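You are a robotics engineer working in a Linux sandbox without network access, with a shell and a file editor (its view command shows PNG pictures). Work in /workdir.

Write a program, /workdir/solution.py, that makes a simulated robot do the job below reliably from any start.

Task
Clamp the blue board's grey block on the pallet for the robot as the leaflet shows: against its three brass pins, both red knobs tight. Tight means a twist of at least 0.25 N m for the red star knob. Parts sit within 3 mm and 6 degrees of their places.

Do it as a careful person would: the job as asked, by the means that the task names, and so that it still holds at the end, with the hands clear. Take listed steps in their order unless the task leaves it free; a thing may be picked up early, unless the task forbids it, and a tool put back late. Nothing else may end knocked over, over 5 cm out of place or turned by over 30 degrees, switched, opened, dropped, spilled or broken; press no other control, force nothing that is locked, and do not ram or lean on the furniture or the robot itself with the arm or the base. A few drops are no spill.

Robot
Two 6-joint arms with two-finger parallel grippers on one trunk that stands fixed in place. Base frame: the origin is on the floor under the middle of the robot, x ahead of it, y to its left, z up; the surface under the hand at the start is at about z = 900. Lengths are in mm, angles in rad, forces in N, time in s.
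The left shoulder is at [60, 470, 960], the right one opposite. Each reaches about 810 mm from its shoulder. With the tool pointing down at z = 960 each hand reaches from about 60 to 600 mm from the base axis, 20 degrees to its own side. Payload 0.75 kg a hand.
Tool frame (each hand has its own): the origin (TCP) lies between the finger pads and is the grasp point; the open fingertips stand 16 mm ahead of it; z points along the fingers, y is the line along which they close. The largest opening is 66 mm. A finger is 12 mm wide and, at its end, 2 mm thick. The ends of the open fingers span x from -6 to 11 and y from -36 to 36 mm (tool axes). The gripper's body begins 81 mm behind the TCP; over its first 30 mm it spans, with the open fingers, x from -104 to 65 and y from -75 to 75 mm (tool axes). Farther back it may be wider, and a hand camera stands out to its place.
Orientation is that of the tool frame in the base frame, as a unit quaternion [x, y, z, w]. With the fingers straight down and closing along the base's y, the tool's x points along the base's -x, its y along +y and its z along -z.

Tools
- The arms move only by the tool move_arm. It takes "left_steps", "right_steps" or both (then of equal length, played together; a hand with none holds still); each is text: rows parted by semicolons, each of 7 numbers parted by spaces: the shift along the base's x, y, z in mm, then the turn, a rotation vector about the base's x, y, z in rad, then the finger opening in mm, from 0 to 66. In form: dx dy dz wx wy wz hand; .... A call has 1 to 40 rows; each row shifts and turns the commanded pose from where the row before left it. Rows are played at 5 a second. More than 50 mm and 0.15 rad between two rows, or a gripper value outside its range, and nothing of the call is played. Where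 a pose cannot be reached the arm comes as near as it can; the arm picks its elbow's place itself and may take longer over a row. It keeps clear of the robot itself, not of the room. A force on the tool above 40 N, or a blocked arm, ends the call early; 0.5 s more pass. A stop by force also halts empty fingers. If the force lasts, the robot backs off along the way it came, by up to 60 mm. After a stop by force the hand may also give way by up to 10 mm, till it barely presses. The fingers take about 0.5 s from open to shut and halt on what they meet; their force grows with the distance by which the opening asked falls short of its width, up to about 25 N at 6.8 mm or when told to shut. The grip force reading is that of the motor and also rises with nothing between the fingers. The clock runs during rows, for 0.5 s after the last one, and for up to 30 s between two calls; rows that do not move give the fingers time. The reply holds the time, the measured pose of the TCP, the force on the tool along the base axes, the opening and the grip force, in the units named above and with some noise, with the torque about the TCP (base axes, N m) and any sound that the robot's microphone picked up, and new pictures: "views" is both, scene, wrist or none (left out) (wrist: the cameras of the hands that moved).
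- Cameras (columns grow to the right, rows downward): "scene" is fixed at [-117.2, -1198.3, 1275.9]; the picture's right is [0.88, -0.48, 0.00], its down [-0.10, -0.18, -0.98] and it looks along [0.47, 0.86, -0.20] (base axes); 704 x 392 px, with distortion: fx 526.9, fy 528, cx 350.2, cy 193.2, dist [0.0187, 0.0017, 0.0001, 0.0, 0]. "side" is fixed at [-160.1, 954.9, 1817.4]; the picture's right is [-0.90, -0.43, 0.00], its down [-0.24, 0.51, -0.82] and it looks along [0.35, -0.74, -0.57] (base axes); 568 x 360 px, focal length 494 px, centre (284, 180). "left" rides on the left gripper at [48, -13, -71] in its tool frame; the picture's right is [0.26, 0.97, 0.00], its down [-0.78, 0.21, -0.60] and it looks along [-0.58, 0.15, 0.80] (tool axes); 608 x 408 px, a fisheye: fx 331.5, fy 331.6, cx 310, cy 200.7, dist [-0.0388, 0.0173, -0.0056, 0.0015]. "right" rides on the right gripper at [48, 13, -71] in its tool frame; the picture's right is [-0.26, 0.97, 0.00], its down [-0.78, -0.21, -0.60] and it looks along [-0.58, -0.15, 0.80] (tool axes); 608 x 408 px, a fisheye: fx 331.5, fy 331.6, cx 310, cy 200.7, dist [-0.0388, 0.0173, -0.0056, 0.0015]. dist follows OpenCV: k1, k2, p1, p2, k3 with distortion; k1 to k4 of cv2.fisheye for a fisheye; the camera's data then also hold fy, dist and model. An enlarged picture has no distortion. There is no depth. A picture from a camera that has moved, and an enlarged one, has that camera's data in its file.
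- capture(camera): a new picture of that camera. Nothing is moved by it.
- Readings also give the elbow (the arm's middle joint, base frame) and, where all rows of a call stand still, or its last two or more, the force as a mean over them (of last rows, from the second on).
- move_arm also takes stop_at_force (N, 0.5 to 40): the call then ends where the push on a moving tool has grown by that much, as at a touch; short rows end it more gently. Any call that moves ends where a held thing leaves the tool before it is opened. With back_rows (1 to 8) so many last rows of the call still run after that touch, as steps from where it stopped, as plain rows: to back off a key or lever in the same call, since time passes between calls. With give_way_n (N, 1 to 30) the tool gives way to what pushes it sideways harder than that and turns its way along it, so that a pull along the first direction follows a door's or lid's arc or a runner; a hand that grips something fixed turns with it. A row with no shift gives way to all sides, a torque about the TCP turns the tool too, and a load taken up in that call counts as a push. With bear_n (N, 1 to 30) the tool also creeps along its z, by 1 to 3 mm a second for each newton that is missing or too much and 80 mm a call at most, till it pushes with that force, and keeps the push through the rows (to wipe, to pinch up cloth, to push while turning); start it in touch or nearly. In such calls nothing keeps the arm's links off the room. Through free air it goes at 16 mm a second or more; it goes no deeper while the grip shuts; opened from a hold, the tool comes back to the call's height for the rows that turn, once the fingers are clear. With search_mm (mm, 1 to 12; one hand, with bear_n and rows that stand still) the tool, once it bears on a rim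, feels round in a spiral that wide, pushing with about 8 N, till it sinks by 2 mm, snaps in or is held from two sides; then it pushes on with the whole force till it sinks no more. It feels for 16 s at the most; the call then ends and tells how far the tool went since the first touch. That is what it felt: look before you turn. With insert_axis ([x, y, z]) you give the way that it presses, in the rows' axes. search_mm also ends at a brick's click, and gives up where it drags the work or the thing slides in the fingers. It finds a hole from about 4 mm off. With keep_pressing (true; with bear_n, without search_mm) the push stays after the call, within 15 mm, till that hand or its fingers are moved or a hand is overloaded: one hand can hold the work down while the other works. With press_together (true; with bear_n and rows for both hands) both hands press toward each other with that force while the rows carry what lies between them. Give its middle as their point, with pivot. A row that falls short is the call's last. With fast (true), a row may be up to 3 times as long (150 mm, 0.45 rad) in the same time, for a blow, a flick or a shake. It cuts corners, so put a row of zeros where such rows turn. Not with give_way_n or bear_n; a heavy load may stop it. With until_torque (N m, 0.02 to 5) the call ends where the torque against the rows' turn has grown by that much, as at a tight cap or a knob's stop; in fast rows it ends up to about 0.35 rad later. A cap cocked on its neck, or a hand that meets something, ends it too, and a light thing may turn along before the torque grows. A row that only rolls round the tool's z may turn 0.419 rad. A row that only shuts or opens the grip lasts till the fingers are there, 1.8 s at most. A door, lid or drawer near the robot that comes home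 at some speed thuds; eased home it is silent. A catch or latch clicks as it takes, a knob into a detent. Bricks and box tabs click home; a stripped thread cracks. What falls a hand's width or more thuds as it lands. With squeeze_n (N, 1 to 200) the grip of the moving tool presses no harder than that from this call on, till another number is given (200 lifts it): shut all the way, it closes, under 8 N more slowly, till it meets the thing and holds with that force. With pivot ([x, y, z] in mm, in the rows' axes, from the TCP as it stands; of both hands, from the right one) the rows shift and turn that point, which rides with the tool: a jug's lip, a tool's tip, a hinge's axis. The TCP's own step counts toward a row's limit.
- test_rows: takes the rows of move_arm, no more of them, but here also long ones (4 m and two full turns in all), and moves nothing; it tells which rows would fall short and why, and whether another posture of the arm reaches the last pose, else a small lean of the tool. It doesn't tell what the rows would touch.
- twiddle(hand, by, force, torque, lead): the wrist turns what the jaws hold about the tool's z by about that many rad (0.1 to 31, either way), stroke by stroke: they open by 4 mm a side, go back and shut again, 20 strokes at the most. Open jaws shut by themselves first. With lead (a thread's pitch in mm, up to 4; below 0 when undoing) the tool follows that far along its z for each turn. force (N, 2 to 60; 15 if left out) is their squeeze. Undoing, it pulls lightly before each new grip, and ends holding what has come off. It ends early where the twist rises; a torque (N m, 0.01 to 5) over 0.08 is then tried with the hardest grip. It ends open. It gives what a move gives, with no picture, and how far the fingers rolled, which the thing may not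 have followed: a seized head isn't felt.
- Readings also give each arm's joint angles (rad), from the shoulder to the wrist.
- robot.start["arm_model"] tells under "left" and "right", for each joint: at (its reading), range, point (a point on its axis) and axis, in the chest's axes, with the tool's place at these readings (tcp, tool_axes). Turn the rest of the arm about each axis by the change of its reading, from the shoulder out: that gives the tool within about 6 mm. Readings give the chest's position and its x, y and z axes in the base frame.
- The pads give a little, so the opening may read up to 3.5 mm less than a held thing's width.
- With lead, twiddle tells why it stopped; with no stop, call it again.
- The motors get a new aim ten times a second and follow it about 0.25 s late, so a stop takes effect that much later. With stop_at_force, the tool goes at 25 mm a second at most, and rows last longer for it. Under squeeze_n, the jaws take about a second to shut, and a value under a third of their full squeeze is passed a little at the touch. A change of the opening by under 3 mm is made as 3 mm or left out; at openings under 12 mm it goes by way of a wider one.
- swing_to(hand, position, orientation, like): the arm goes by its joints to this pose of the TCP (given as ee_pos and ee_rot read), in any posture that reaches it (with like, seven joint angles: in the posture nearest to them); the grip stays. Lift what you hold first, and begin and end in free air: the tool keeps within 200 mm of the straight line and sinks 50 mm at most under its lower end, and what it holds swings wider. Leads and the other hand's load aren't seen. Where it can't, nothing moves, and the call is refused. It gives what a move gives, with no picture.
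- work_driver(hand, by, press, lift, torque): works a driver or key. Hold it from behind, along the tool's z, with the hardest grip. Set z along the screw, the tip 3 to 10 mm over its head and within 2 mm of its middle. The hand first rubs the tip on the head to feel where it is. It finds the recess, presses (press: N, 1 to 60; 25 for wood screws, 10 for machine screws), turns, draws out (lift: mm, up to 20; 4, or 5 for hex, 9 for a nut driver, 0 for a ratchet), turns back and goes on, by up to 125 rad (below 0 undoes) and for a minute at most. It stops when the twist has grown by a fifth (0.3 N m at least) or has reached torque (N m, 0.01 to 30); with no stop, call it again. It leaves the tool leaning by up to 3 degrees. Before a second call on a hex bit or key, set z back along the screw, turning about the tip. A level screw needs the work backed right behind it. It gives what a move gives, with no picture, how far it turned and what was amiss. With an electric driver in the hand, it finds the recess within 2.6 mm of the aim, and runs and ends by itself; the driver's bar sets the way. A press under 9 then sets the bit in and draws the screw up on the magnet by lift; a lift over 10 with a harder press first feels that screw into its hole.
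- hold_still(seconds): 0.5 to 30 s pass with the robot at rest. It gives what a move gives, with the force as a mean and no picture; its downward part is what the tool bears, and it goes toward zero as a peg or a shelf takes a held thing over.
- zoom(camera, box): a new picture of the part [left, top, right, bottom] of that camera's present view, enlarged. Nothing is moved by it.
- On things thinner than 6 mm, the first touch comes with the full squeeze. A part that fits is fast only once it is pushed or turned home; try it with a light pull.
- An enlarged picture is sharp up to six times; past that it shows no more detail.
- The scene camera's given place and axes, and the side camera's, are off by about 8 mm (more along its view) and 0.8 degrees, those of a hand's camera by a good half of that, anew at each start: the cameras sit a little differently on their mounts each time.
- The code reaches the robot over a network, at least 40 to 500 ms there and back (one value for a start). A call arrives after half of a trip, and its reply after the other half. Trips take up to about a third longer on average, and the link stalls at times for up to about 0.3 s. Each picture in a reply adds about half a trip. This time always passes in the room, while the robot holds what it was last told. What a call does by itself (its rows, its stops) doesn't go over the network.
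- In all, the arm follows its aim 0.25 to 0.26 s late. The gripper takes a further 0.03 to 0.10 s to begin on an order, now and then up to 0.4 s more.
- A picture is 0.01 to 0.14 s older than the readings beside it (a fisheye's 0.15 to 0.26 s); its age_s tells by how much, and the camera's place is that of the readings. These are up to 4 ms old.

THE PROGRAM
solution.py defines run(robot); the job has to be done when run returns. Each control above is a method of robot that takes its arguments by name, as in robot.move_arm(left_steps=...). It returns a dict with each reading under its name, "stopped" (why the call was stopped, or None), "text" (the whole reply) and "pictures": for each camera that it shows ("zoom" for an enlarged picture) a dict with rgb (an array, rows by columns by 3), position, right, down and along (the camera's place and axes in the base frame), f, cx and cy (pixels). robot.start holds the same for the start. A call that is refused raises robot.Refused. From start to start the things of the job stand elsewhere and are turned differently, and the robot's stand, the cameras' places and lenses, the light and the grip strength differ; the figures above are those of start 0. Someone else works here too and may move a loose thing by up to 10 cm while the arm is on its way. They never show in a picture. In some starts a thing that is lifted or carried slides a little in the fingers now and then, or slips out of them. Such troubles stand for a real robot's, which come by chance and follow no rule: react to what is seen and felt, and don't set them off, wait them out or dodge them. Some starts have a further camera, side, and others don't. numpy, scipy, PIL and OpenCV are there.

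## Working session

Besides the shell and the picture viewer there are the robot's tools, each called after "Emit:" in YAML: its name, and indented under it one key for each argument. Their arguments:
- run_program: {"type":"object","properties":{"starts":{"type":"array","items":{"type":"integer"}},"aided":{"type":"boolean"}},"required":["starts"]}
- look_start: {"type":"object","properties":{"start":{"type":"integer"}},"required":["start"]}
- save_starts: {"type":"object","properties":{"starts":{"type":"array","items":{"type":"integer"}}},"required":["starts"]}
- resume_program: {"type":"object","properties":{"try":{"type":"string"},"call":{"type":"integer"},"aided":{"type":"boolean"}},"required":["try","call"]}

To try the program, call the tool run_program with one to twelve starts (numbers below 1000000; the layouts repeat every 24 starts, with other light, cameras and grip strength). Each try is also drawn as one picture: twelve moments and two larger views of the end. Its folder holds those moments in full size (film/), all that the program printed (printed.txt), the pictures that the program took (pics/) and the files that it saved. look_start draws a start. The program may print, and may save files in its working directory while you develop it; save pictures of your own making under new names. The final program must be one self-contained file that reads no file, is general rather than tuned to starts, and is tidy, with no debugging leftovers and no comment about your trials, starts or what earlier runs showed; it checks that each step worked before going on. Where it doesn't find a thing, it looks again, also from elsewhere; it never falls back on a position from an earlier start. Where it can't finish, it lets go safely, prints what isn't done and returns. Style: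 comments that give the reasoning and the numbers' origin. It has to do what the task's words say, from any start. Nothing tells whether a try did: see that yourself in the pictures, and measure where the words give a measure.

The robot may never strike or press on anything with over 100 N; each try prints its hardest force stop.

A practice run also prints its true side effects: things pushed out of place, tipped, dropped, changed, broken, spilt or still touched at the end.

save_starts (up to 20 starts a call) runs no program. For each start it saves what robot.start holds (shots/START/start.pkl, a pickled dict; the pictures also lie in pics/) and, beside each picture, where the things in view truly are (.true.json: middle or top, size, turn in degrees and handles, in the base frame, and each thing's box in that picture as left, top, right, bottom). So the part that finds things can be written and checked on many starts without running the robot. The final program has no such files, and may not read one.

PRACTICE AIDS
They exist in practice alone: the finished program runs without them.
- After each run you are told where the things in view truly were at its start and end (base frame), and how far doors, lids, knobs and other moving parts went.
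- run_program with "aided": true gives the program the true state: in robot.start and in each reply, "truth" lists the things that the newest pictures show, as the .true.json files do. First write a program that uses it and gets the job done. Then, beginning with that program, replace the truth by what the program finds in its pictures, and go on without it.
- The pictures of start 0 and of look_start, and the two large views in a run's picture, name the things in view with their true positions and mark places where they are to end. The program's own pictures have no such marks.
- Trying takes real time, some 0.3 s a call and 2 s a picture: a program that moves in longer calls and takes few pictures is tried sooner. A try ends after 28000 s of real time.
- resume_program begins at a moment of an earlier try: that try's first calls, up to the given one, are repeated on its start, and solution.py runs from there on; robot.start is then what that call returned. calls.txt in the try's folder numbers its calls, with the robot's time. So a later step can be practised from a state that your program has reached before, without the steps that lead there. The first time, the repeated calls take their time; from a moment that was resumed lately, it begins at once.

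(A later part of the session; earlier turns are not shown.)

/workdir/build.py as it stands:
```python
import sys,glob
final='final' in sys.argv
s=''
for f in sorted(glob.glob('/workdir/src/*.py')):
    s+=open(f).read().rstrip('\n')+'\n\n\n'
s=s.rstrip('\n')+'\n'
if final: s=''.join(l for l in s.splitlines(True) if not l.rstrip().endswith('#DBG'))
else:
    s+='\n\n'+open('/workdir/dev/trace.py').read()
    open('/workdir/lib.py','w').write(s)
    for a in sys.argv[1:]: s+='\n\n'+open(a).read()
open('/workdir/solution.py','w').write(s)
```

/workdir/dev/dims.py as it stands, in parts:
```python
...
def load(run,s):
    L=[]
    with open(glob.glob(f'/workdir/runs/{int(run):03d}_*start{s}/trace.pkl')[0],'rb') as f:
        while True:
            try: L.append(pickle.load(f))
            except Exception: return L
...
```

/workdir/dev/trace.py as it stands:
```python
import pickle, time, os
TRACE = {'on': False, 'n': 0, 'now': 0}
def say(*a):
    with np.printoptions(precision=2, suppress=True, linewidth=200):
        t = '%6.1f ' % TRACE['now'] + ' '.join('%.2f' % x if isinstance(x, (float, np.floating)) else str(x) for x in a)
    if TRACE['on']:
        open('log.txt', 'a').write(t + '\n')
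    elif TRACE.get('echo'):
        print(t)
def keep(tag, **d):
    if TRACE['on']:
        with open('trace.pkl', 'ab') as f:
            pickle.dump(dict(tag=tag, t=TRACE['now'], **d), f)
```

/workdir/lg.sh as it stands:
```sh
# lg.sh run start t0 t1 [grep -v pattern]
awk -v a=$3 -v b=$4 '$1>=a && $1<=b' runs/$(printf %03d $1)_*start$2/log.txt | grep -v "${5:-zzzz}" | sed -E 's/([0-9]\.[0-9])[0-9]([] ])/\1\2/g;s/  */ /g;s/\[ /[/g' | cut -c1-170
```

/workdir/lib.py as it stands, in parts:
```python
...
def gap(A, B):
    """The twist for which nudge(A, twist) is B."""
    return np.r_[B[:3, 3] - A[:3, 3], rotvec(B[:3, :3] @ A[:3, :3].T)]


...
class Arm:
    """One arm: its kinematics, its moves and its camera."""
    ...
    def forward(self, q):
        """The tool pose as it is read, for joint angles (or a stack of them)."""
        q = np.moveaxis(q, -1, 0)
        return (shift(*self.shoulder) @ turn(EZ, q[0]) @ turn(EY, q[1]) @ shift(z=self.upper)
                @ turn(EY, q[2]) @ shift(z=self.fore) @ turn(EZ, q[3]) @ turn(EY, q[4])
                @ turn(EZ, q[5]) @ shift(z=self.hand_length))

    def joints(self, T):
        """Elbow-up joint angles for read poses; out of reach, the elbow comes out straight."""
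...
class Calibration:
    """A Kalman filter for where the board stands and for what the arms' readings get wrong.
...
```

Emit:
resume_program:
  try: "009_start0"
  call: 427
  aided: true

```text
start 0: the program ran to its end; ended at 643 s after 57 calls; force stops 0; side effects: pl knob0 is still touched; picture: runs/010_start0/film.png
truly, at the start (base frame, mm): brass stop pin middle [320.0, -206.0, 925.0], turned -90.0 degrees; brass stop pin middle [320.0, -256.0, 925.0], turned -90.0 degrees; brass stop pin middle [320.0, -306.0, 925.0], turned -90.0 degrees; small grey block middle [380.0, -256.0, 952.0], turned -90.0 degrees; heel pillar middle [518.0, -238.0, 911.0], turned 90.0 degrees; black clamp strap middle [317.0, -416.0, 933.0], turned -90.0 degrees; heel pillar middle [366.0, -144.0, 943.0], turned 112.0 degrees; black clamp strap middle [377.0, -416.0, 933.0], turned -90.0 degrees; red star knob middle [443.0, -361.0, 935.0], turned -90.0 degrees; red star knob middle [442.0, -441.0, 935.0], turned -90.0 degrees; clamp kit board middle [380.0, -331.0, 913.0], turned -90.0 degrees; red T-handle vice wrench middle [599.0, -301.0, 912.0], turned -85.0 degrees; swarf tin middle [590.0, -420.0, 925.0], turned -90.0 degrees; blue shop rag middle [622.0, 318.0, 901.0], its own corners [[506.0, 427.0, 901.0], [512.0, 209.0, 901.0], [732.0, 214.0, 901.0], [726.0, 432.0, 901.0]], 100% lying open
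truly, at the end (base frame, mm): brass stop pin middle [485.0, -2.0, 929.0], turned -101.0 degrees; brass stop pin middle [460.0, 65.0, 929.0], turned -90.0 degrees; brass stop pin middle [486.0, 42.0, 929.0], turned -123.0 degrees; small grey block middle [460.0, 20.0, 956.0], turned -90.0 degrees; heel pillar middle [460.0, -82.0, 956.0], turned -11.0 degrees; black clamp strap middle [460.0, -48.0, 994.0], turned -90.0 degrees; heel pillar middle [460.0, 122.0, 956.0], turned 75.0 degrees; black clamp strap middle [459.0, 88.0, 994.0], turned 90.0 degrees; red star knob middle [460.0, -46.0, 1022.0], turned 18.0 degrees; red star knob middle [442.0, -441.0, 935.0], turned -90.0 degrees; steel pallet middle [460.0, 20.0, 955.0], turned -90.0 degrees; pallet leaflet middle [673.0, -24.0, 1033.0], turned -89.0 degrees; red T-handle vice wrench middle [599.0, -302.0, 912.0], turned -84.0 degrees; clamp kit board middle [380.0, -331.0, 913.0], turned -90.0 degrees; swarf tin middle [590.0, -420.0, 925.0], turned -90.0 degrees; blue shop rag middle [622.0, 318.0, 901.0], its own corners [[506.0, 427.0, 901.0], [512.0, 209.0, 901.0], [732.0, 214.0, 901.0], [726.0, 432.0, 901.0]], 100% lying open
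truly, parts that move: front vice jaw slides from -12 (shut) to 22 (open) mm: 0 at the start, 0 to 0 on the way, 0 at the end; red plate lock lever turns from 0 (shut) to 60 (open) degrees: 0 at the start, 0 to 0 on the way, 0 at the end
```

```bash
cd /workdir && grep -v "sink" runs/010_start0/log.txt | cut -c1-330
```

```text
 577.8 TRUE [(' knob', [460.0, -46.0, 1024.0], -29.0, 1, {})]
 577.8 range [-70.  20.] [ 0.72  0.82  0.57  0.26  1.44 -0.6 ]
 577.8 t: 577.8
left_ee_pos: [290.7, 470.4, 1163.4]
left_ee_rot: [0.0, 1.0, 0.004, 0.001]
left_force: [1.0, -0.2, 0.1]
left_ft_torque: [-0.03, 0.02, -0.07]
left_gripper_width: 65.8
left_grasp_force: 0.1
left_joint angles: [0.007, -0.367, 0.0, 1.592, -0.01, 1.915, 0.002]
left_elbow: [8.0, 470.0, 1261.0]
right_ee_pos: [461.6, -49.7, 1041.8]
right_ee_rot: [-0.603, 0.771, 0.138, 0.15]
right_force: [-1.2, -2.1, 10.7]
right_ft_torque: [-0.24, 0.15, -0.01]
right_gripper_width: 36.8
right_grasp_force: 25.4
right_joint angles: [0.721, 0.616, 0.0, 0.771, 0.258, 1.433, -0.602]
right_elbow: [227.1, -323.0, 1170.1]
right joints allow a turn about the tool's z of: [3.665, -2.443]
chest position: [-0.4, 0.1, 959.9]
chest axes: [[1.0, 0.0, 0.0002], [0.0, 1.0, 0.0001], [-0.0002, -0.0001, 1.0]] ['stopped', 'text', 't', 'left_ee_pos', 'left_ee_rot', 'left_force', 'left_ft_torque', 'left_gripper_width', 'left_grasp_force', 'left_joint angles', 'left_elbow', 'right_ee_pos', 'right_ee_rot', 'right_force', 'right_ft_torque', 'right_gripper_width',
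 579.4   turn [  0.38 -65.64 106.21] [-0.32  0.1 ] yaw -16.93 [ 0.3 -0.6 11.1] [0.12 0.17 0.05] 36.80  
 580.6   turn [ -0.03 -66.09 106.56] [-0.41  0.17] yaw -34.61 [-0.6 -1.3  3.8] [0.13 0.22 0.07] 36.80  
 581.9   turn [ -0.2  -65.92 106.42] [-1.03  0.08] yaw -52.01 [-2.2 -3.6  1.6] [0.16 0.2  0.02] 36.80  
 583.2   turn [  0.02 -66.18 106.24] [-0.67  0.53] yaw -69.89 [-4.1 -7.1  0.9] [ 0.63 -0.1   0.12] 36.80  
 583.2 TRUE [(' knob', [460.0, -46.0, 1023.0], -100.0, 0, {})]
 584.3 unload [ -0.01 -66.21 106.3 ] [-0.44  0.52] yaw -70.02 [-4.1 -5.9 -1.3] [ 0.49 -0.27  0.07] 36.80  
 585.5 open [ -0.65 -66.74 102.18] [-0.05  1.43] yaw -69.73 [-5.5 -6.4 -4. ] [ 0.12 -0.05  0.03] 59.70  
 585.5 TRUE [(' knob', [460.0, -46.0, 1023.0], -100.0, 0, {})]
 588.2   turn [ -1.28 -64.77  96.08] [-0.06  0.81] yaw -9.47 [-4.1 -4.2 -2. ] [ 0.02 -0.11 -0.01] 59.70  
 595.3 reached [  0.32 -66.34 105.81] [ 0.13 -0.19] yaw -10.12 [5.  3.4 1.6] [-0.12  0.06  0.03] 59.70  
 597.1 shut [ -0.05 -65.7  106.35] [-0.16 -0.38] yaw -10.14 [ 2.6  2.2 -0.1] [ 0.04  0.02 -0.03] 36.80  
 598.6   turn [ -0.09 -66.01 106.68] [-0.87  0.  ] yaw -40.25 [ 2.6  4.  -6.4] [0.4  0.17 0.09] 36.80  
 600.1   turn [ -0.17 -66.46 106.92] [-0.96  1.13] yaw -70.26 [ 0.  -1.6 -8.2] [ 0.65 -0.2   0.04] 36.80  
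 601.8 open [  0.09 -66.13 103.5 ] [-0.74  1.57] yaw -70.47 [4.5 5.4 3.3] [-0.07  0.08 -0.04] 59.70  
 601.8 TRUE [(' knob', [460.0, -46.0, 1023.0], -160.0, 0, {})]
 604.3   turn [  0.16 -67.71 114.05] [-0.76 -0.89] yaw -10.67 [-3.1 -3.3 -2.9] [ 0.03 -0.1  -0.05] 59.70  
 608.7 reached [  0.66 -65.27 108.82] [-0.24 -0.52] yaw -9.85 [-0.9 -0.7  1.1] [-0.1   0.03 -0.02] 59.70  
 610.5 shut [  0.53 -65.12 106.61] [ 0.   -0.25] yaw -9.99 [-3.2 -2.   0.9] [0.08 0.05 0.04] 36.80  
 611.9   turn [  0.83 -65.36 106.66] [-0.23 -0.04] yaw -40.36 [-6.7 -6.2 -0.5] [0.35 0.29 0.07] 36.80  
 613.4   turn [  1.2  -65.85 106.5 ] [0.04 0.29] yaw -70.72 [-5.8 -8.   0.9] [0.64 0.01 0.08] 36.80  
 615.1 open [  1.2  -65.86 106.41] [0.04 0.37] yaw -70.86 [2.2 2.1 1.5] [-0.05  0.11 -0.01] 59.70  
 615.1 TRUE [(' knob', [460.0, -46.0, 1023.0], 139.0, 0, {})]
 617.7   turn [  0.89 -65.21  99.75] [0.17 0.37] yaw -10.20 [-3.6 -3.8 -2. ] [ 0.04 -0.08 -0.01] 59.70  
 622.3 reached [  1.14 -65.52 105.62] [-0.1  -0.28] yaw -9.89 [-0.9  0.7 -1.6] [ 0.05 -0.1  -0.02] 59.70  
 624.1 shut [  0.24 -65.53 106.21] [-0.04 -0.22] yaw -9.73 [ 3.   2.3 -0.2] [0.06 0.02 0.  ] 36.80  
 625.6   turn [ -0.02 -65.98 106.55] [-0.6   0.33] yaw -40.33 [-0.1 -0.2 -7.1] [0.5  0.18 0.06] 36.80  
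 627.0   turn [ -0.02 -66.24 106.58] [-0.72  1.39] yaw -70.23 [-1.7 -3.7 -6.6] [0.64 0.12 0.08] 36.80  
 629.2 open [  0.2  -66.12 106.5 ] [-0.86  1.38] yaw -70.22 [0.4 2.3 0.9] [-0.08  0.12 -0.02] 59.70  
 629.2 TRUE [(' knob', [460.0, -46.0, 1023.0], 79.0, 0, {})]
 631.7   turn [  0.36 -67.69 112.83] [-0.66 -0.44] yaw -10.25 [-3.3 -4.5 -2.2] [ 0.03 -0.11 -0.04] 59.70  
 638.1 reached [  1.14 -65.29 105.94] [-0.16 -0.38] yaw -10.15 [2.3 1.2 1.2] [-0.07  0.1   0.03] 59.70  
 639.9 shut [  0.54 -65.01 105.05] [-0.13 -0.23] yaw -10.15 [-1.3 -0.3  2.5] [0.03 0.06 0.02] 36.80  
 641.3   turn [  0.64 -65.51 105.28] [-0.41 -0.22] yaw -40.32 [-2.  -2.  -0.1] [0.35 0.26 0.04] 36.80  
 642.8   turn [  1.   -66.07 105.12] [-0.55  0.39] yaw -70.57 [-4.1 -4.4  0.3] [0.64 0.12 0.06] 36.80  
 642.8 TRUE [(' knob', [460.0, -46.0, 1022.0], 18.0, 0, {})]
```

```bash
cd /workdir && cat dev/e3.py; ls runs/007_start0; cat a8.py | head -40; bash lg.sh 10 0 585 612 | grep -v TRUE
```

```text
def run(robot):
    cal=Calibration();a=Arm(robot,'left',cal);L=[]
    def play(Ts,hold=0,**kw):
        rows=[]
        for T in Ts: rows.append(gap(a.aim,T));a.aim=T
        rows+=[np.zeros(6)]*hold
        r=robot.move_arm(left_steps=';'.join(' '.join('%.5f'%v for v in [*x,66]) for x in rows),**kw);a.note(r)
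        if r['stopped']: print(r['stopped'])
    def go(q):
        q0=a.joints(a.aim);n=int(np.abs(q-q0).sum()/.08)+2
        play(a.forward(np.linspace(q0,q,min(n,40))[1:]))
    def rec(tag,T): L.append((tag,a.aim,a.read,T,a.force,a.torque,a.reply['t']))
    rng=np.random.default_rng(0)
    for i in range(24):
        while True:
            az=rng.uniform(0.1,.5);r=rng.uniform(480,700)
            T=shift(60+r*np.cos(az),470+r*np.sin(az),rng.uniform(1010,1040))@turn(EZ,az+rng.uniform(-.5,.5))@turn(EY,np.pi-rng.uniform(0,.8))
            q=a.joints(shift(z=25)@T)
            if a.slack(q)>0.02 and q[2]<1.1: break
        go(q-[0,.1,0,0,0,0]);go(q);T0=shift(z=20)@T
        for k in range(8):
            play([nudge(a.aim,gap(a.read,T0)*(1 if i%2 or k==0 else .6)*([1,1,1,1,1,1] if k<2 else [1,1,1,0,0,0]))]);rec(('s',i,k),T0)
        for k in range(1,9):
            T1=shift(z=-2.5*k)@T0
            e=gap(a.read,T1)*[1,1,0,0,0,0]*(i//2%2)
            play([nudge(a.aim,e+[0,0,-2.5,0,0,0])]);rec(('d',i,k),T1)
        go(q-[0,.1,0,0,0,0])
    pickle.dump(L,open('log.pkl','wb'))
calls.txt
film
film.png
log.pkl
pics
printed.txt
solution.py
from dev.dims import *
import json,glob
OUT=pickle.load(open('views.pkl','rb'))
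PP={6:(460,320,924),7:(510,270,924),4:(460,220,924),3:(460,120,924)}
def pin(d,_=None): return Shape('pin',[rod(d.sr,d.z0,-12,YELLOW),rod(d.r,-12,d.z1,YELLOW),Solid(circle(d.r,d.z1),circle(d.r2,12),YELLOW)])
def pillar(d,_=None): return Shape('p',[rod(d.r,-d.h,d.h),rod(d.sr,d.h,d.z1),rod(d.sr,-d.z1,-d.h),Solid(circle(d.sr,d.z1),circle(d.r2,43)),Solid(circle(d.r2,-43),circle(d.sr,-d.z1))])
def block(d,_=None): return Shape('b',[box(-d.x,d.x,-d.y,d.y,-32,32)])
def strap(d,_=None):
    o=lambda z:np.array([[d.x0,-d.w,z],[d.x1,-d.w,z],[d.x2,-d.n,z],[d.x2,d.n,z],[d.x1,d.w,z],[d.x0,d.w,z]])
    return Shape('s',[Solid(o(-6),o(6),DARK,3)],[loop(circle(d.r,6,0,0,16),DARK),loop(circle(d.r2,6,d.hx,0,16),DARK)])
def knob(d,_=None):
    a=(np.arange(6)[:,None]*60+[-d.a,d.a,30-d.b,30+d.c]).ravel()*DEG;r=np.tile([d.R,d.R1,d.r,d.r1],6)
    o=lambda z:np.c_[r*np.cos(a),r*np.sin(a),0*a+z]
    return Shape('k',[rod(20,d.z0,8)],drawn=[Solid(o(d.z0),o(8),RED,3)],slack=3.8)
O=lambda D:type('o',(),D);ims=[]
for name,mk,D,off in(('pin',pin,dict(sr=4.75,z0=-26,r=8,z1=10,r2=7),shift(z=7)),('pillar',pillar,dict(r=11,h=32,sr=4.75,z1=42,r2=4),np.eye(4)),('block',block,dict(x=36,y=17),np.eye(4)),
   ('strap',strap,dict(x0=-48,x1=26,x2=44,w=13,n=7.5,r=6.3,r2=6.3,hx=-36),turn(EZ,np.pi)@shift(2)),('knob',knob,dict(a=13.5,b=5,c=5,R=20,R1=20,r=17,r1=17,z0=-8),shift(z=7))):
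    cases=[];sh=mk(O(D))
    for s in OUT:
        TT={tuple(t['centre']):t for f in glob.glob(f'shots/{s}/pics/*.true.json') for t in json.load(open(f))['things'] if name in t['name']}
        for c,t in TT.items():
            T=shift(*(np.array(c)-PP[s]))@turn(EZ,t['yaw']*DEG)@turn(EX,t['tilt']*DEG)@off
            if t['tilt'] not in(0,90): continue
            for tag,v,_ in OUT[s]:
                if norm(v.T[:3,3]-T[:3,3])>260 or len(v.edges(sh,T))<.9*len(sh.edges(apply(inv(T),v.T[:3,3]))): continue
                pr=spread([1.5,1.5,.5,.004,.004,.1])
                oth=[(Shape('b',[box(-900,900,-900,900,-30,-4.2)]),np.eye(4))] if name=='pin' and T[2,3]>5 else []
                f=max((Fit(sh,T@turn(EZ,y*DEG),pr,[v],oth) for y in(range(0,60,10) if name=='knob' else [0])),key=lambda f:f.merit)
                if f.support>.3: cases.append(dict(T=f.T,prior=pr,views=[v],s=s,others=oth))
    print(name,len(cases));D=refine(mk,D,cases,6,reach=(8,6,5,4,3,3));print(np.mean([c['T'][2,3] for c in cases]))
    for c in (cases[len(cases)//2],cases[-1]): ims.append(draw(c['views'][0],[(mk(O(D)),c['T'])],crop=True))
grid(ims[::2]+ims[1::2],cols=5,size=320)
 585.5 open [-0.6 -66.7 102.1] [-0.0 1.4] yaw -69.7 [-5.5 -6.4 -4. ] [0.1 -0.0 0.0] 59.7 
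 588.2 turn [-1.2 -64.7 96.0] [-0.0 0.8] yaw -9.4 [-4.1 -4.2 -2. ] [0.0 -0.1 -0.0] 59.7 
 589.1 sink -5.6 [-1.4 1.0 -3.8 -0.5 0.3 0.4] [-3.6 -2.9 -2.7] 59.70
 590.0 sink -2.0 [-1.1 1.1 -3.0 -0.3 0.2 0.3] [-0.5 -0.4 -1.3] 59.70
 590.8 sink -1.7 [-0.0 0.1 -2.8 -0.3 0.1 0.1] [0.7 0.3 -0.9] 59.70
 591.7 sink -1.5 [1.4 1.0 -3.4 -0.0 -0.0 0.0] [5.7 5.3 2.5] 59.70
 592.6 sink -1.9 [1.4 0.9 -3.3 -0. 0.0 -0.0] [6.2 5. 2.3] 59.70
 593.5 sink -1.8 [0.7 0.2 -3.5 -0.1 0.2 -0.1 ] [3.6 3.6 0.6] 59.70
 594.4 sink -1.9 [-0.4 -0.7 -3.4 -0.4 0.5 -0.0] [1.6 1.2 -1.4] 59.70
 595.3 sink -1.8 [-0.1 -0.6 -0.4 -0.1 0.2 -0.1] [5. 3.4 1.6] 59.70
 595.3 reached [0.3 -66.3 105.8] [0.1 -0.1] yaw -10.1 [5. 3.4 1.6] [-0.1 0.0 0.0] 59.7 
 597.1 shut [-0.0 -65.7 106.3] [-0.1 -0.3] yaw -10.1 [2.6 2.2 -0.1] [0.0 0.0 -0.0] 36.8 
 598.6 turn [-0.0 -66.0 106.6] [-0.8 0. ] yaw -40.2 [2.6 4. -6.4] [0.4 0.1 0.0] 36.8 
 600.1 turn [-0.1 -66.4 106.9] [-0.9 1.1] yaw -70.2 [0. -1.6 -8.2] [0.6 -0.2 0.0] 36.8 
 601.8 open [0.0 -66.1 103.5 ] [-0.7 1.5] yaw -70.4 [4.5 5.4 3.3] [-0.0 0.0 -0.0] 59.7 
 604.3 turn [0.1 -67.7 114.0] [-0.7 -0.8] yaw -10.6 [-3.1 -3.3 -2.9] [0.0 -0.1 -0.0] 59.7 
 605.2 sink 3.9 [-1.4 -1.0 8.1 0.9 -0.4 0.1] [-2.9 -0.9 -0.9] 59.70
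 606.1 sink 4.4 [-0.7 -1.0 5.2 0.1 -0.2 0.1] [-5.2 -4.8 -3.1] 59.70
 606.9 sink 2.8 [-0.4 -0.8 4.7 0.1 -0.2 0.1] [-2.8 -2.1 -0.5] 59.70
 607.8 sink 2.6 [-0.4 -0.1 3.1 0.2 -0.1 0.1] [-1.6 -2.2 0.5] 59.70
 608.7 sink 1.7 [0.1 0.3 1.9 0.2 -0.1 0.1] [-0.9 -0.7 1.1] 59.70
 608.7 reached [0.6 -65.2 108.8] [-0.2 -0.5] yaw -9.8 [-0.9 -0.7 1.1] [-0.1 0.0 -0.0] 59.7 
 610.5 shut [0.5 -65.1 106.6] [0. -0.2] yaw -9.9 [-3.2 -2. 0.9] [0.0 0.0 0.0] 36.8 
 611.9 turn [0.8 -65.3 106.6] [-0.2 -0.0] yaw -40.3 [-6.7 -6.2 -0.5] [0.3 0.2 0.0] 36.8 
```

```bash
cd /workdir && cat > dev/e7.py <<'EOF'
def run(robot):
    cal=Calibration();a=Arm(robot,'left',cal);L=[];a.aim=a.read
    def play(Ts,tag,hold=0):
        rows=[]
        for T in Ts: rows.append(gap(a.aim,T));a.aim=T
        a.play(rows,hold)
        L.append((tag,a.joints(a.aim),a.posture,a.force,a.torque,a.reply['t']))
    def go(q,tag):
        q0=a.joints(a.aim);n=int(np.abs(q-q0).sum()/.06)+1
        play(a.forward(np.linspace(q0,q,n+1)[1:]),tag)
    def rel(j,d,tag): go(a.joints(a.aim)+d*np.eye(6)[j],tag)
    go(np.array([0.3,0.6,0.7,0,1.4,0]),'go')
    for i in range(4): play([],'zero',1)
    for j in(1,2):
        for d,n in((.004,14),(-.004,18),(.004,18)):
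            for i in range(n): rel(j,d,f'j{j}')
            for i in range(2): play([],'zero',1)
    for j in(1,2):
        for d in(-.15,.15,-.15,.15):
            rel(j,d,f'J{j}')
            for i in range(3): play([],'zero',1)
    for d in(.3,-.3,.3,-.3):
        go(a.joints(a.aim)+d*np.array([0,-.6,1,0,-.4,0]),'R')
        for i in range(3): play([],'zero',1)
    pickle.dump(L,open('log.pkl','wb'))
EOF
python3 build.py dev/e7.py
```

```text
(no output)
```

Emit:
run_program:
  starts: [0]
  aided: true

```text
start 0: the program ran to its end; ended at 164 s after 165 calls; force stops 0; side effects: none; picture: runs/011_start0/film.png
truly, at the start (base frame, mm): brass stop pin middle [320.0, -206.0, 925.0], turned -90.0 degrees; brass stop pin middle [320.0, -256.0, 925.0], turned -90.0 degrees; brass stop pin middle [320.0, -306.0, 925.0], turned -90.0 degrees; small grey block middle [380.0, -256.0, 952.0], turned -90.0 degrees; heel pillar middle [518.0, -238.0, 911.0], turned 90.0 degrees; black clamp strap middle [317.0, -416.0, 933.0], turned -90.0 degrees; heel pillar middle [366.0, -144.0, 943.0], turned 112.0 degrees; black clamp strap middle [377.0, -416.0, 933.0], turned -90.0 degrees; red star knob middle [443.0, -361.0, 935.0], turned -90.0 degrees; red star knob middle [442.0, -441.0, 935.0], turned -90.0 degrees; clamp kit board middle [380.0, -331.0, 913.0], turned -90.0 degrees; red T-handle vice wrench middle [599.0, -301.0, 912.0], turned -85.0 degrees; swarf tin middle [590.0, -420.0, 925.0], turned -90.0 degrees; blue shop rag middle [622.0, 318.0, 901.0], its own corners [[506.0, 427.0, 901.0], [512.0, 209.0, 901.0], [732.0, 214.0, 901.0], [726.0, 432.0, 901.0]], 100% lying open
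truly, at the end (base frame, mm): brass stop pin middle [320.0, -206.0, 925.0], turned -90.0 degrees; brass stop pin middle [320.0, -256.0, 925.0], turned -90.0 degrees; brass stop pin middle [320.0, -306.0, 925.0], turned -90.0 degrees; small grey block middle [380.0, -256.0, 952.0], turned -90.0 degrees; heel pillar middle [518.0, -238.0, 911.0], turned 90.0 degrees; black clamp strap middle [317.0, -416.0, 933.0], turned -90.0 degrees; heel pillar middle [366.0, -144.0, 943.0], turned 112.0 degrees; black clamp strap middle [377.0, -416.0, 933.0], turned -90.0 degrees; red star knob middle [443.0, -361.0, 935.0], turned -90.0 degrees; red star knob middle [442.0, -441.0, 935.0], turned -90.0 degrees; job card middle [570.0, 650.0, 840.0], turned -94.0 degrees; rubber stamp middle [790.0, 630.0, 879.0], turned -80.0 degrees; clamp kit board middle [380.0, -331.0, 913.0], turned -90.0 degrees; blue shop rag middle [622.0, 318.0, 901.0], its own corners [[506.0, 427.0, 901.0], [512.0, 209.0, 901.0], [732.0, 214.0, 901.0], [726.0, 432.0, 901.0]], 100% lying open; measuring jug middle [620.0, 1010.0, 912.0], turned 60.0 degrees; red T-handle vice wrench middle [599.0, -301.0, 912.0], turned -85.0 degrees
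truly, parts that move: side bench top drawer slides from 0 (shut) to 400 (open) mm: 0 at the start, 0 to 0 on the way, 0 at the end
```

```bash
cd /workdir && python3 -c "
import pickle,numpy as np
np.set_printoptions(linewidth=200,suppress=True,precision=1)
L=pickle.load(open('runs/011_start0/log.pkl','rb'));q0=L[0][1]
for t,a,q,f,m,tt in L: print(t,*np.round((a-q0)[1:3]*1e3).astype(int),'|',*np.round((q-q0)[1:3]*1e3).astype(int),'|',*np.round((q-a)[[0,1,2,4]]*1e3).astype(int),'|',f[0],f[2],end=' ;; ')
"
```

```text
go 0 0 | -5 25 | -2 -5 25 -8 | -2.9 -1.3 ;; zero 0 0 | -5 25 | -2 -5 25 -10 | -3.9 -0.8 ;; zero 0 0 | -5 24 | -2 -5 24 -10 | -2.4 0.2 ;; zero 0 0 | -4 24 | -2 -4 24 -10 | -2.8 -1.3 ;; zero 0 0 | -4 24 | -2 -4 24 -10 | -1.9 0.5 ;; j1 4 0 | 0 21 | -2 -4 21 -13 | -3.8 -2.9 ;; j1 8 0 | 2 22 | -2 -6 22 -13 | -1.4 -0.5 ;; j1 12 0 | 3 25 | -2 -9 25 -16 | -2.5 -1.6 ;; j1 16 0 | 7 24 | -2 -9 24 -15 | -2.1 -0.4 ;; j1 20 0 | 13 21 | -1 -7 21 -12 | -2.4 0.2 ;; j1 24 0 | 18 21 | -1 -6 21 -12 | -1.4 -0.2 ;; j1 28 0 | 20 22 | -1 -8 22 -13 | -0.7 -0.1 ;; j1 32 0 | 20 26 | -1 -12 26 -20 | -0.3 1.4 ;; j1 36 0 | 31 24 | -1 -5 24 -11 | -4.2 -2.3 ;; j1 40 0 | 32 24 | 0 -8 24 -11 | -2.4 1.1 ;; j1 44 0 | 42 19 | 0 -2 19 -11 | -5.1 -2.1 ;; j1 48 0 | 42 20 | 0 -6 20 -11 | -1.1 0.5 ;; j1 52 0 | 45 19 | -1 -7 19 -11 | -0.2 2.1 ;; j1 56 0 | 45 24 | -1 -11 24 -16 | 1.1 2.2 ;; zero 56 0 | 45 25 | 0 -11 25 -17 | -0.4 1.0 ;; zero 56 0 | 44 27 | 0 -12 27 -19 | 0.0 1.5 ;; j1 52 0 | 46 28 | -1 -6 28 -15 | -6.7 -3.1 ;; j1 48 0 | 47 23 | -1 -1 23 -11 | -5.6 -3.2 ;; j1 44 0 | 47 22 | -1 3 22 -10 | 1.1 0.6 ;; j1 40 0 | 47 23 | 0 7 23 -10 | 2.0 1.2 ;; j1 36 0 | 47 21 | 0 11 21 -12 | 2.3 0.1 ;; j1 32 0 | 45 24 | 0 13 24 -13 | -0.6 -2.2 ;; j1 28 0 | 48 18 | 1 20 18 -9 | 4.8 0.8 ;; j1 24 0 | 47 15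 | 1 23 15 -4 | -0.7 -2.0 ;; j1 20 0 | 45 16 | 1 25 16 -8 | 2.8 -1.0 ;; j1 16 0 | 45 14 | 1 29 14 -5 | 1.6 -1.7 ;; j1 12 0 | 32 20 | 0 20 20 -14 | 7.3 2.3 ;; j1 8 0 | 31 21 | 1 23 21 -10 | -0.3 -1.6 ;; j1 4 0 | 29 20 | 1 25 20 -10 | 2.9 0.3 ;; j1 0 0 | 25 18 | 0 25 18 -9 | 4.2 0.6 ;; j1 -4 0 | 17 22 | 1 21 22 -13 | 5.1 1.3 ;; j1 -8 0 | 11 23 | 0 19 23 -14 | 7.7 2.6 ;; j1 -12 0 | 9 25 | 0 21 25 -15 | 2.3 -0.6 ;; j1 -16 0 | 7 25 | 1 23 25 -12 | 4.3 0.4 ;; zero -16 0 | 5 27 | 1 21 27 -15 | 3.1 -0.1 ;; zero -16 0 | 6 23 | 0 22 23 -12 | 3.1 0.2 ;; j1 -12 0 | 5 24 | 0 17 24 -16 | 2.7 -0.9 ;; j1 -8 0 | 3 23 | 0 11 23 -11 | 2.7 0.7 ;; j1 -4 0 | 3 24 | 1 7 24 -15 | -1.6 -1.1 ;; j1 0 0 | 4 18 | 0 4 18 -7 | -2.3 -1.2 ;; j1 4 0 | 3 20 | 0 -1 20 -11 | 1.1 1.1 ;; j1 8 0 | 5 21 | 0 -3 21 -14 | -3.9 -2.3 ;; j1 12 0 | 6 22 | 1 -6 22 -14 | 0.2 1.6 ;; j1 16 0 | 12 21 | 1 -4 21 -13 | -1.9 -0.3 ;; j1 20 0 | 15 20 | 0 -5 20 -13 | -3.1 -1.1 ;; j1 24 0 | 19 21 | 0 -5 21 -14 | -2.4 -0.1 ;; j1 28 0 | 24 22 | 1 -4 22 -14 | -4.5 -1.6 ;; j1 32 0 | 26 23 | 1 -6 23 -15 | -4.6 -1.3 ;; j1 36 0 | 33 22 | 0 -3 22 -14 | -4.3 -2.5 ;; j1 40 0 | 36 21 | 1 -4 21 -12 | -4.3 -2.3 ;; j1 44 0 | 37 22 | 0 -7 22 -12 | -1.1 0.4 ;; j1 48 0 | 40 20 | 1 -8 20 -13 | 0.8 1.7 ;; j1 52 0 | 39 27 | 1 -13 27 -20 | 1.2 1.9 ;; j1 56 0 | 52 24 | 0 -4 24 -12 | -6.9 -3.5 ;; zero 56 0 | 52 23 | 0 -4 23 -11 | -5.0 -2.4 ;; zero 56 0 | 52 22 | 0 -4 22 -11 | -5.3 -1.8 ;; j2 56 4 | 52 22 | 0 -4 18 -13 | 1.2 1.5 ;; j2 56 8 | 53 22 | 0 -3 14 -12 | 2.0 1.9 ;; j2 56 12 | 54 31 | 1 -2 19 -13 | -0.4 -0.1 ;; j2 56 16 | 54 39 | 0 -2 23 -17 | 3.1 2.4 ;; j2 56 20 | 55 40 | 0 -1 20 -7 | -4.8 -2.7 ;; j2 56 24 | 56 39 | 0 0 15 -9 | 0.9 1.2 ;; j2 56 28 | 55 46 | 0 -1 18 -11 | -2.5 -1.4 ;; j2 56 32 | 55 49 | 1 -1 17 -10 | 3.1 2.1 ;; j2 56 36 | 56 50 |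 1 0 14 -7 | -4.1 -0.8 ;; j2 56 40 | 57 50 | 0 1 10 -7 | 2.3 0.9 ;; j2 56 44 | 57 61 | 1 1 17 -13 | -0.6 0.2 ;; j2 56 48 | 55 67 | 1 -1 19 -14 | 2.4 1.4 ;; j2 56 52 | 55 70 | 0 -1 18 -13 | -2.3 -1.0 ;; j2 56 56 | 58 75 | 1 2 19 -14 | 3.9 2.4 ;; zero 56 56 | 56 80 | 1 0 24 -16 | 2.7 2.6 ;; zero 56 56 | 56 80 | 1 0 24 -17 | 1.9 1.1 ;; j2 56 52 | 57 77 | 1 1 25 -11 | -4.8 -2.1 ;; j2 56 48 | 57 63 | 0 1 15 -5 | -1.6 -1.1 ;; j2 56 44 | 59 56 | 1 3 12 -3 | -6.3 -2.1 ;; j2 56 40 | 57 59 | 1 1 19 -6 | -5.8 -2.8 ;; j2 56 36 | 57 59 | 1 1 23 -6 | -2.0 -1.6 ;; j2 56 32 | 58 49 | 1 2 17 -4 | -5.5 -2.9 ;; j2 56 28 | 58 41 | 0 2 13 -3 | -2.1 -0.7 ;; j2 56 24 | 59 40 | 1 3 16 -5 | 0.6 0.5 ;; j2 56 20 | 58 34 | 1 2 14 -3 | -0.7 0.2 ;; j2 56 16 | 58 35 | 1 2 19 -5 | -1.7 -0.7 ;; j2 56 12 | 58 27 | 1 2 15 -3 | -0.9 0.4 ;; j2 56 8 | 57 26 | 1 1 18 -5 | -5.1 -2.5 ;; j2 56 4 | 58 22 | 2 2 18 -9 | -1.9 -0.9 ;; j2 56 0 | 57 20 | 1 1 20 -6 | -5.5 -3.5 ;; j2 56 -4 | 59 10 | 0 3 14 -3 | -3.3 -1.4 ;; j2 56 -8 | 58 11 | 1 2 19 -5 | -5.2 -3.1 ;; j2 56 -12 | 58 8 | 1 2 20 -7 | -2.4 -1.4 ;; j2 56 -16 | 61 3 | 1 5 19 -4 | -4.3 -2.0 ;; zero 56 -16 | 60 3 | 2 4 19 -5 | -4.9 -2.7 ;; zero 56 -16 | 61 1 | 2 5 17 -4 | -3.8 -2.2 ;; j2 56 -12 | 59 4 | 1 3 16 -9 | 1.1 1.3 ;; j2 56 -8 | 60 3 | 1 4 11 -9 | 1.2 0.7 ;; j2 56 -4 | 60 18 | 1 4 22 -15 | 4.2 1.4 ;; j2 56 0 | 60 19 | 1 4 19 -13 | -2.7 -1.9 ;; j2 56 4 | 62 20 | 1 6 16 -11 | 3.6 2.9 ;; j2 56 8 | 60 24 | 1 4 16 -13 | 3.4 2.4 ;; j2 56 12 | 60 31 | 2 4 19 -14 | -1.3 -1.3 ;; j2 56 16 | 59 34 | 2 3 18 -16 | 4.4 1.8 ;; j2 56 20 | 62 29 | 1 6 9 -9 | 3.1 1.0 ;; j2 56 24 | 59 37 | 1 3 13 -13 | 3.5 1.6 ;; j2 56 28 | 60 44 | 1 4 16 -13 | 3.2 2.2 ;; j2 56 32 | 62 45 | 2 6 13 -9 | 2.4 2.2 ;; j2 56 36 | 61 51 | 0 5 15 -13 | 0.9 -0.2 ;; j2 56 40 | 60 63 | 2 4 23 -18 | 0.4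 0.1 ;; j2 56 44 | 62 61 | 1 6 17 -14 | 4.7 2.1 ;; j2 56 48 | 62 63 | 1 6 15 -15 | 3.6 0.9 ;; j2 56 52 | 62 64 | 1 6 12 -12 | 1.0 0.6 ;; j2 56 56 | 61 65 | 2 5 9 -12 | 2.0 1.3 ;; zero 56 56 | 61 66 | 2 5 10 -13 | 1.5 0.3 ;; zero 56 56 | 60 68 | 1 4 12 -14 | 1.6 1.1 ;; J1 -94 56 | -74 74 | 1 20 18 -10 | 2.6 0.2 ;; zero -94 56 | -76 78 | 0 18 22 -14 | 2.7 -0.6 ;; zero -94 56 | -76 77 | 0 18 21 -13 | 1.8 -0.3 ;; zero -94 56 | -76 76 | 1 18 20 -13 | 2.8 -0.5 ;; J1 56 56 | 46 87 | 1 -10 31 -18 | -4.1 -2.0 ;; zero 56 56 | 51 85 | 2 -5 29 -13 | -5.1 -1.1 ;; zero 56 56 | 51 85 | 2 -5 29 -13 | -5.0 -2.1 ;; zero 56 56 | 51 85 | 1 -5 29 -13 | -4.8 -2.6 ;; J1 -94 56 | -63 61 | -2 31 5 -2 | 1.1 -1.6 ;; zero -94 56 | -64 64 | -2 30 8 -4 | 1.1 -2.4 ;; zero -94 56 | -64 62 | -2 30 6 -3 | 1.3 -1.8 ;; zero -94 56 | -66 64 | -2 28 8 -5 | 0.4 -1.5 ;; J1 56 56 | 59 63 | -4 3 7 -3 | -5.2 -3.1 ;; zero 56 56 | 59 64 | -4 3 8 -4 | -3.0 0.1 ;; zero 56 56 | 60 63 | -4 4 7 -3 | -2.8 -1.5 ;; zero 56 56 | 60 63 | -4 4 7 -3 | -2.0 -0.5 ;; J2 56 -94 | 56 -80 | -4 0 14 -2 | -6.4 -3.8 ;; zero 56 -94 | 57 -82 | -4 1 12 0 | -4.5 -1.8 ;; zero 56 -94 | 57 -82 | -4 1 12 0 | -5.0 -2.3 ;; zero 56 -94 | 57 -84 | -4 1 10 1 | -4.0 -1.4 ;; J2 56 56 | 61 74 | -3 5 18 -13 | 0.8 0.3 ;; zero 56 56 | 60 76 | -2 4 20 -11 | -1.6 -1.8 ;; zero 56 56 | 60 76 | -2 4 20 -11 | -1.3 -1.4 ;; zero 56 56 | 60 75 | -2 4 19 -11 | -1.5 -0.6 ;; J2 56 -94 | 56 -70 | -2 0 24 -7 | -5.5 -2.9 ;; zero 56 -94 | 56 -70 | -1 0 24 -8 | -4.8 -2.7 ;; zero 56 -94 | 57 -72 | -2 1 22 -7 | -4.4 -3.1 ;; zero 56 -94 | 58 -74 | -2 2 20 -6 | -3.7 -1.7 ;; J2 56 56 | 61 79 | -2 5 23 -17 | 1.5 -0.3 ;; zero 56 56 | 60 80 | -2 4 24 -18 | -1.3 -0.3 ;; zero 56 56 | 60 80 | -2 4 24 -17 | -1.7 -1.4 ;; zero 56 56 | 60 80 | -2 4 24 -17 | -0.4 -0.6 ;; R -124 356 | -100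 363 | -1 24 7 -6 | 5.6 1.4 ;; zero -124 356 | -103 367 | -1 21 11 -7 | 5.1 2.0 ;; zero -124 356 | -103 367 | -1 21 11 -7 | 5.9 1.0 ;; zero -124 356 | -103 367 | -1 21 11 -7 | 5.0 1.1 ;; R 56 56 | 52 84 | -1 -4 28 -15 | -5.7 -3.4 ;; zero 56 56 | 51 86 | -1 -5 30 -18 | -6.6 -2.8 ;; zero 56 56 | 51 86 | -1 -5 30 -18 | -5.3 -2.0 ;; zero 56 56 | 51 85 | -1 -5 29 -17 | -5.8 -2.0 ;; R -124 356 | -100 362 | 0 24 6 -5 | 6.3 2.3 ;; zero -124 356 | -101 363 | 0 23 7 -5 | 6.9 0.5 ;; zero -124 356 | -101 364 | 0 23 8 -5 | 4.5 0.8 ;; zero -124 356 | -102 364 | 0 22 8 -5 | 5.8 1.2 ;; R 56 56 | 53 77 | 0 -3 21 -8 | -6.3 -2.6 ;; zero 56 56 | 51 78 | 0 -5 22 -11 | -5.8 -2.2 ;; zero 56 56 | 52 77 | 0 -4 21 -11 | -5.2 -3.2 ;; zero 56 56 | 52 76 | 0 -4 20 -10 | -5.8 -2.0 ;; 
```

```bash
cd /workdir && cat > a11.py <<'EOF'
from dev.dims import *
st=pickle.load(open('shots/0/start.pkl','rb'));a=Arm(FR(st),'left',Calibration());print(a.upper,a.fore,a.hand_length,a.shoulder,a.limits.T)
L=pickle.load(open('runs/011_start0/log.pkl','rb'))
R=[]
for t,aim,q,f,m,tt in L:
    T=a.forward(q);J=np.array([gap(T,a.forward(q+d)) for d in 1e-5*np.eye(6)])/1e-5
    R.append(np.r_[J@np.r_[f/1000,m],(q-aim)*1e3,gap(a.forward(aim),T)[:3],m])
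R=np.array(R)
for i in list(range(14,32))+list(range(64,86)): print(L[i][0],R[i,[0,1,2,4]],R[i,[7,8,10]].round(),R[i,12:15])
print(R.std(0))
EOF
python3 a11.py
```

```text
305.88334377667576 300.00823322035683 199.7133445716635 [ 59.8 470.2 959.9] [[-2.95 -1.52  0.3  -1.9   0.3  -2.95]
 [ 2.95  1.32  2.81  1.9   2.1   2.95]]
j1 [ 0.04 -0.76  0.06  0.54] [ -8.  24. -11.] [-1.7  -0.86 -3.45]
j1 [0.24 0.42 1.31 1.02] [ -2.  19. -11.] [-0.39 -0.61 -5.44]
j1 [-0.24 -0.38  0.03  0.25] [ -6.  20. -11.] [-0.88 -0.76 -3.32]
j1 [ 0.26 -1.17 -0.77 -0.15] [ -7.  19. -11.] [-0.85 -0.91 -2.31]
j1 [-0.3  -1.   -0.83 -0.24] [-11.  24. -16.] [-1.12 -0.96 -1.49]
zero [-0.07 -0.49 -0.19  0.13] [-11.  25. -17.] [-1.02 -0.86 -1.99]
zero [-0.03 -0.74 -0.46 -0.02] [-12.  27. -19.] [-1.12 -0.86 -2.19]
j1 [0.01 0.79 1.93 1.43] [ -6.  28. -15.] [-1.25 -0.81 -5.91]
j1 [-0.14  0.93  1.79  1.2 ] [ -1.  23. -11.] [-0.88 -0.76 -7.02]
j1 [-0.16 -0.19 -0.34 -0.23] [  3.  22. -10.] [-0.29 -0.61 -9.04]
j1 [ 0.2  -0.32 -0.64 -0.42] [  7.  23. -10.] [ -0.1    0.34 -11.25]
j1 [-0.24  0.28 -0.25 -0.36] [ 11.  21. -12.] [  0.9    0.69 -13.16]
j1 [-0.41  1.01  0.82  0.23] [ 13.  24. -13.] [  1.01   0.75 -15.37]
j1 [-0.13  0.25 -0.8  -0.87] [20. 18. -9.] [  2.13   0.31 -17.18]
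j1 [0.19 0.89 0.68 0.13] [23. 15. -4.] [  2.06   0.38 -17.88]
j1 [ 0.46  0.95 -0.01 -0.51] [25. 16. -8.] [  2.89   0.44 -19.18]
j1 [ 0.09  1.06  0.33 -0.27] [29. 14. -5.] [  3.24   0.71 -20.68]
j1 [ 0.34 -0.16 -1.67 -1.51] [ 20.  20. -14.] [  2.79   1.18 -17.48]
j2 [-0.49 -0.88 -1.15 -0.6 ] [ -2.  23. -17.] [-0.03 -0.37 -5.81]
j2 [0.33 0.85 1.53 0.98] [-1. 20. -7.] [-1.14 -0.92 -6.45]
j2 [-0.36 -0.44 -0.39 -0.08] [-0. 15. -9.] [-0.24 -0.57 -4.79]
j2 [0.07 0.36 0.72 0.44] [ -1.  18. -11.] [-0.35 -0.51 -5.43]
j2 [ 0.03 -0.75 -1.15 -0.69] [ -1.  17. -10.] [-0.44 -0.55 -5.17]
j2 [ 0.13 -0.09  0.78  0.75] [-0. 14. -7.] [-0.53 -0.4  -4.42]
j2 [-0.24 -0.12 -0.51 -0.35] [ 1. 10. -7.] [ 0.09 -0.44 -3.76]
j2 [-0.06 -0.31 -0.11 -0.02] [  1.  17. -13.] [ 0.11 -0.18 -5.61]
j2 [ 0.08 -0.42 -0.78 -0.47] [ -1.  19. -14.] [-0.07 -0.41 -5.76]
j2 [-0.29  0.23  0.67  0.48] [ -1.  18. -13.] [-0.13 -0.45 -5.31]
j2 [ 0.34 -0.83 -1.42 -0.88] [  2.  19. -14.] [ 0.   -0.18 -6.97]
zero [-0.03 -1.03 -1.23 -0.57] [ -0.  24. -16.] [-0.3  -0.18 -7.47]
zero [-0.18 -0.31 -0.56 -0.31] [ -0.  24. -17.] [-0.3  -0.18 -7.57]
j2 [0.28 0.57 1.36 0.93] [  1.  25. -11.] [-1.33 -0.45 -9.01]
j2 [-0.46  0.45  0.72  0.48] [ 1. 15. -5.] [-0.97 -0.61 -5.56]
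j2 [-0.3   0.33  1.57  1.27] [ 3. 12. -3.] [-0.79 -0.48 -6.01]
j2 [-0.19  0.88  1.85  1.3 ] [ 1. 19. -6.] [-1.31 -0.64 -7.36]
j2 [-0.14  0.76  0.99  0.61] [ 1. 23. -6.] [-2.03  0.2  -8.72]
j2 [0.23 0.9  1.72 1.14] [ 2. 17. -4.] [-1.54  0.35 -7.27]
j2 [0.03 0.13 0.52 0.42] [ 2. 13. -3.] [-1.05  0.39 -5.53]
j2 [ 0.12 -0.12 -0.19 -0.08] [ 3. 16. -5.] [-1.14  0.63 -6.99]
j2 [ 0.04 -0.13  0.08  0.17] [ 2. 14. -3.] [-1.24  0.48 -6.25]
[ 0.27  0.57  1.01  0.1   0.75  0.02  1.37 10.25  5.78  1.95  4.53  1.08  1.54  0.99  4.93  0.04  0.09  0.02]
```

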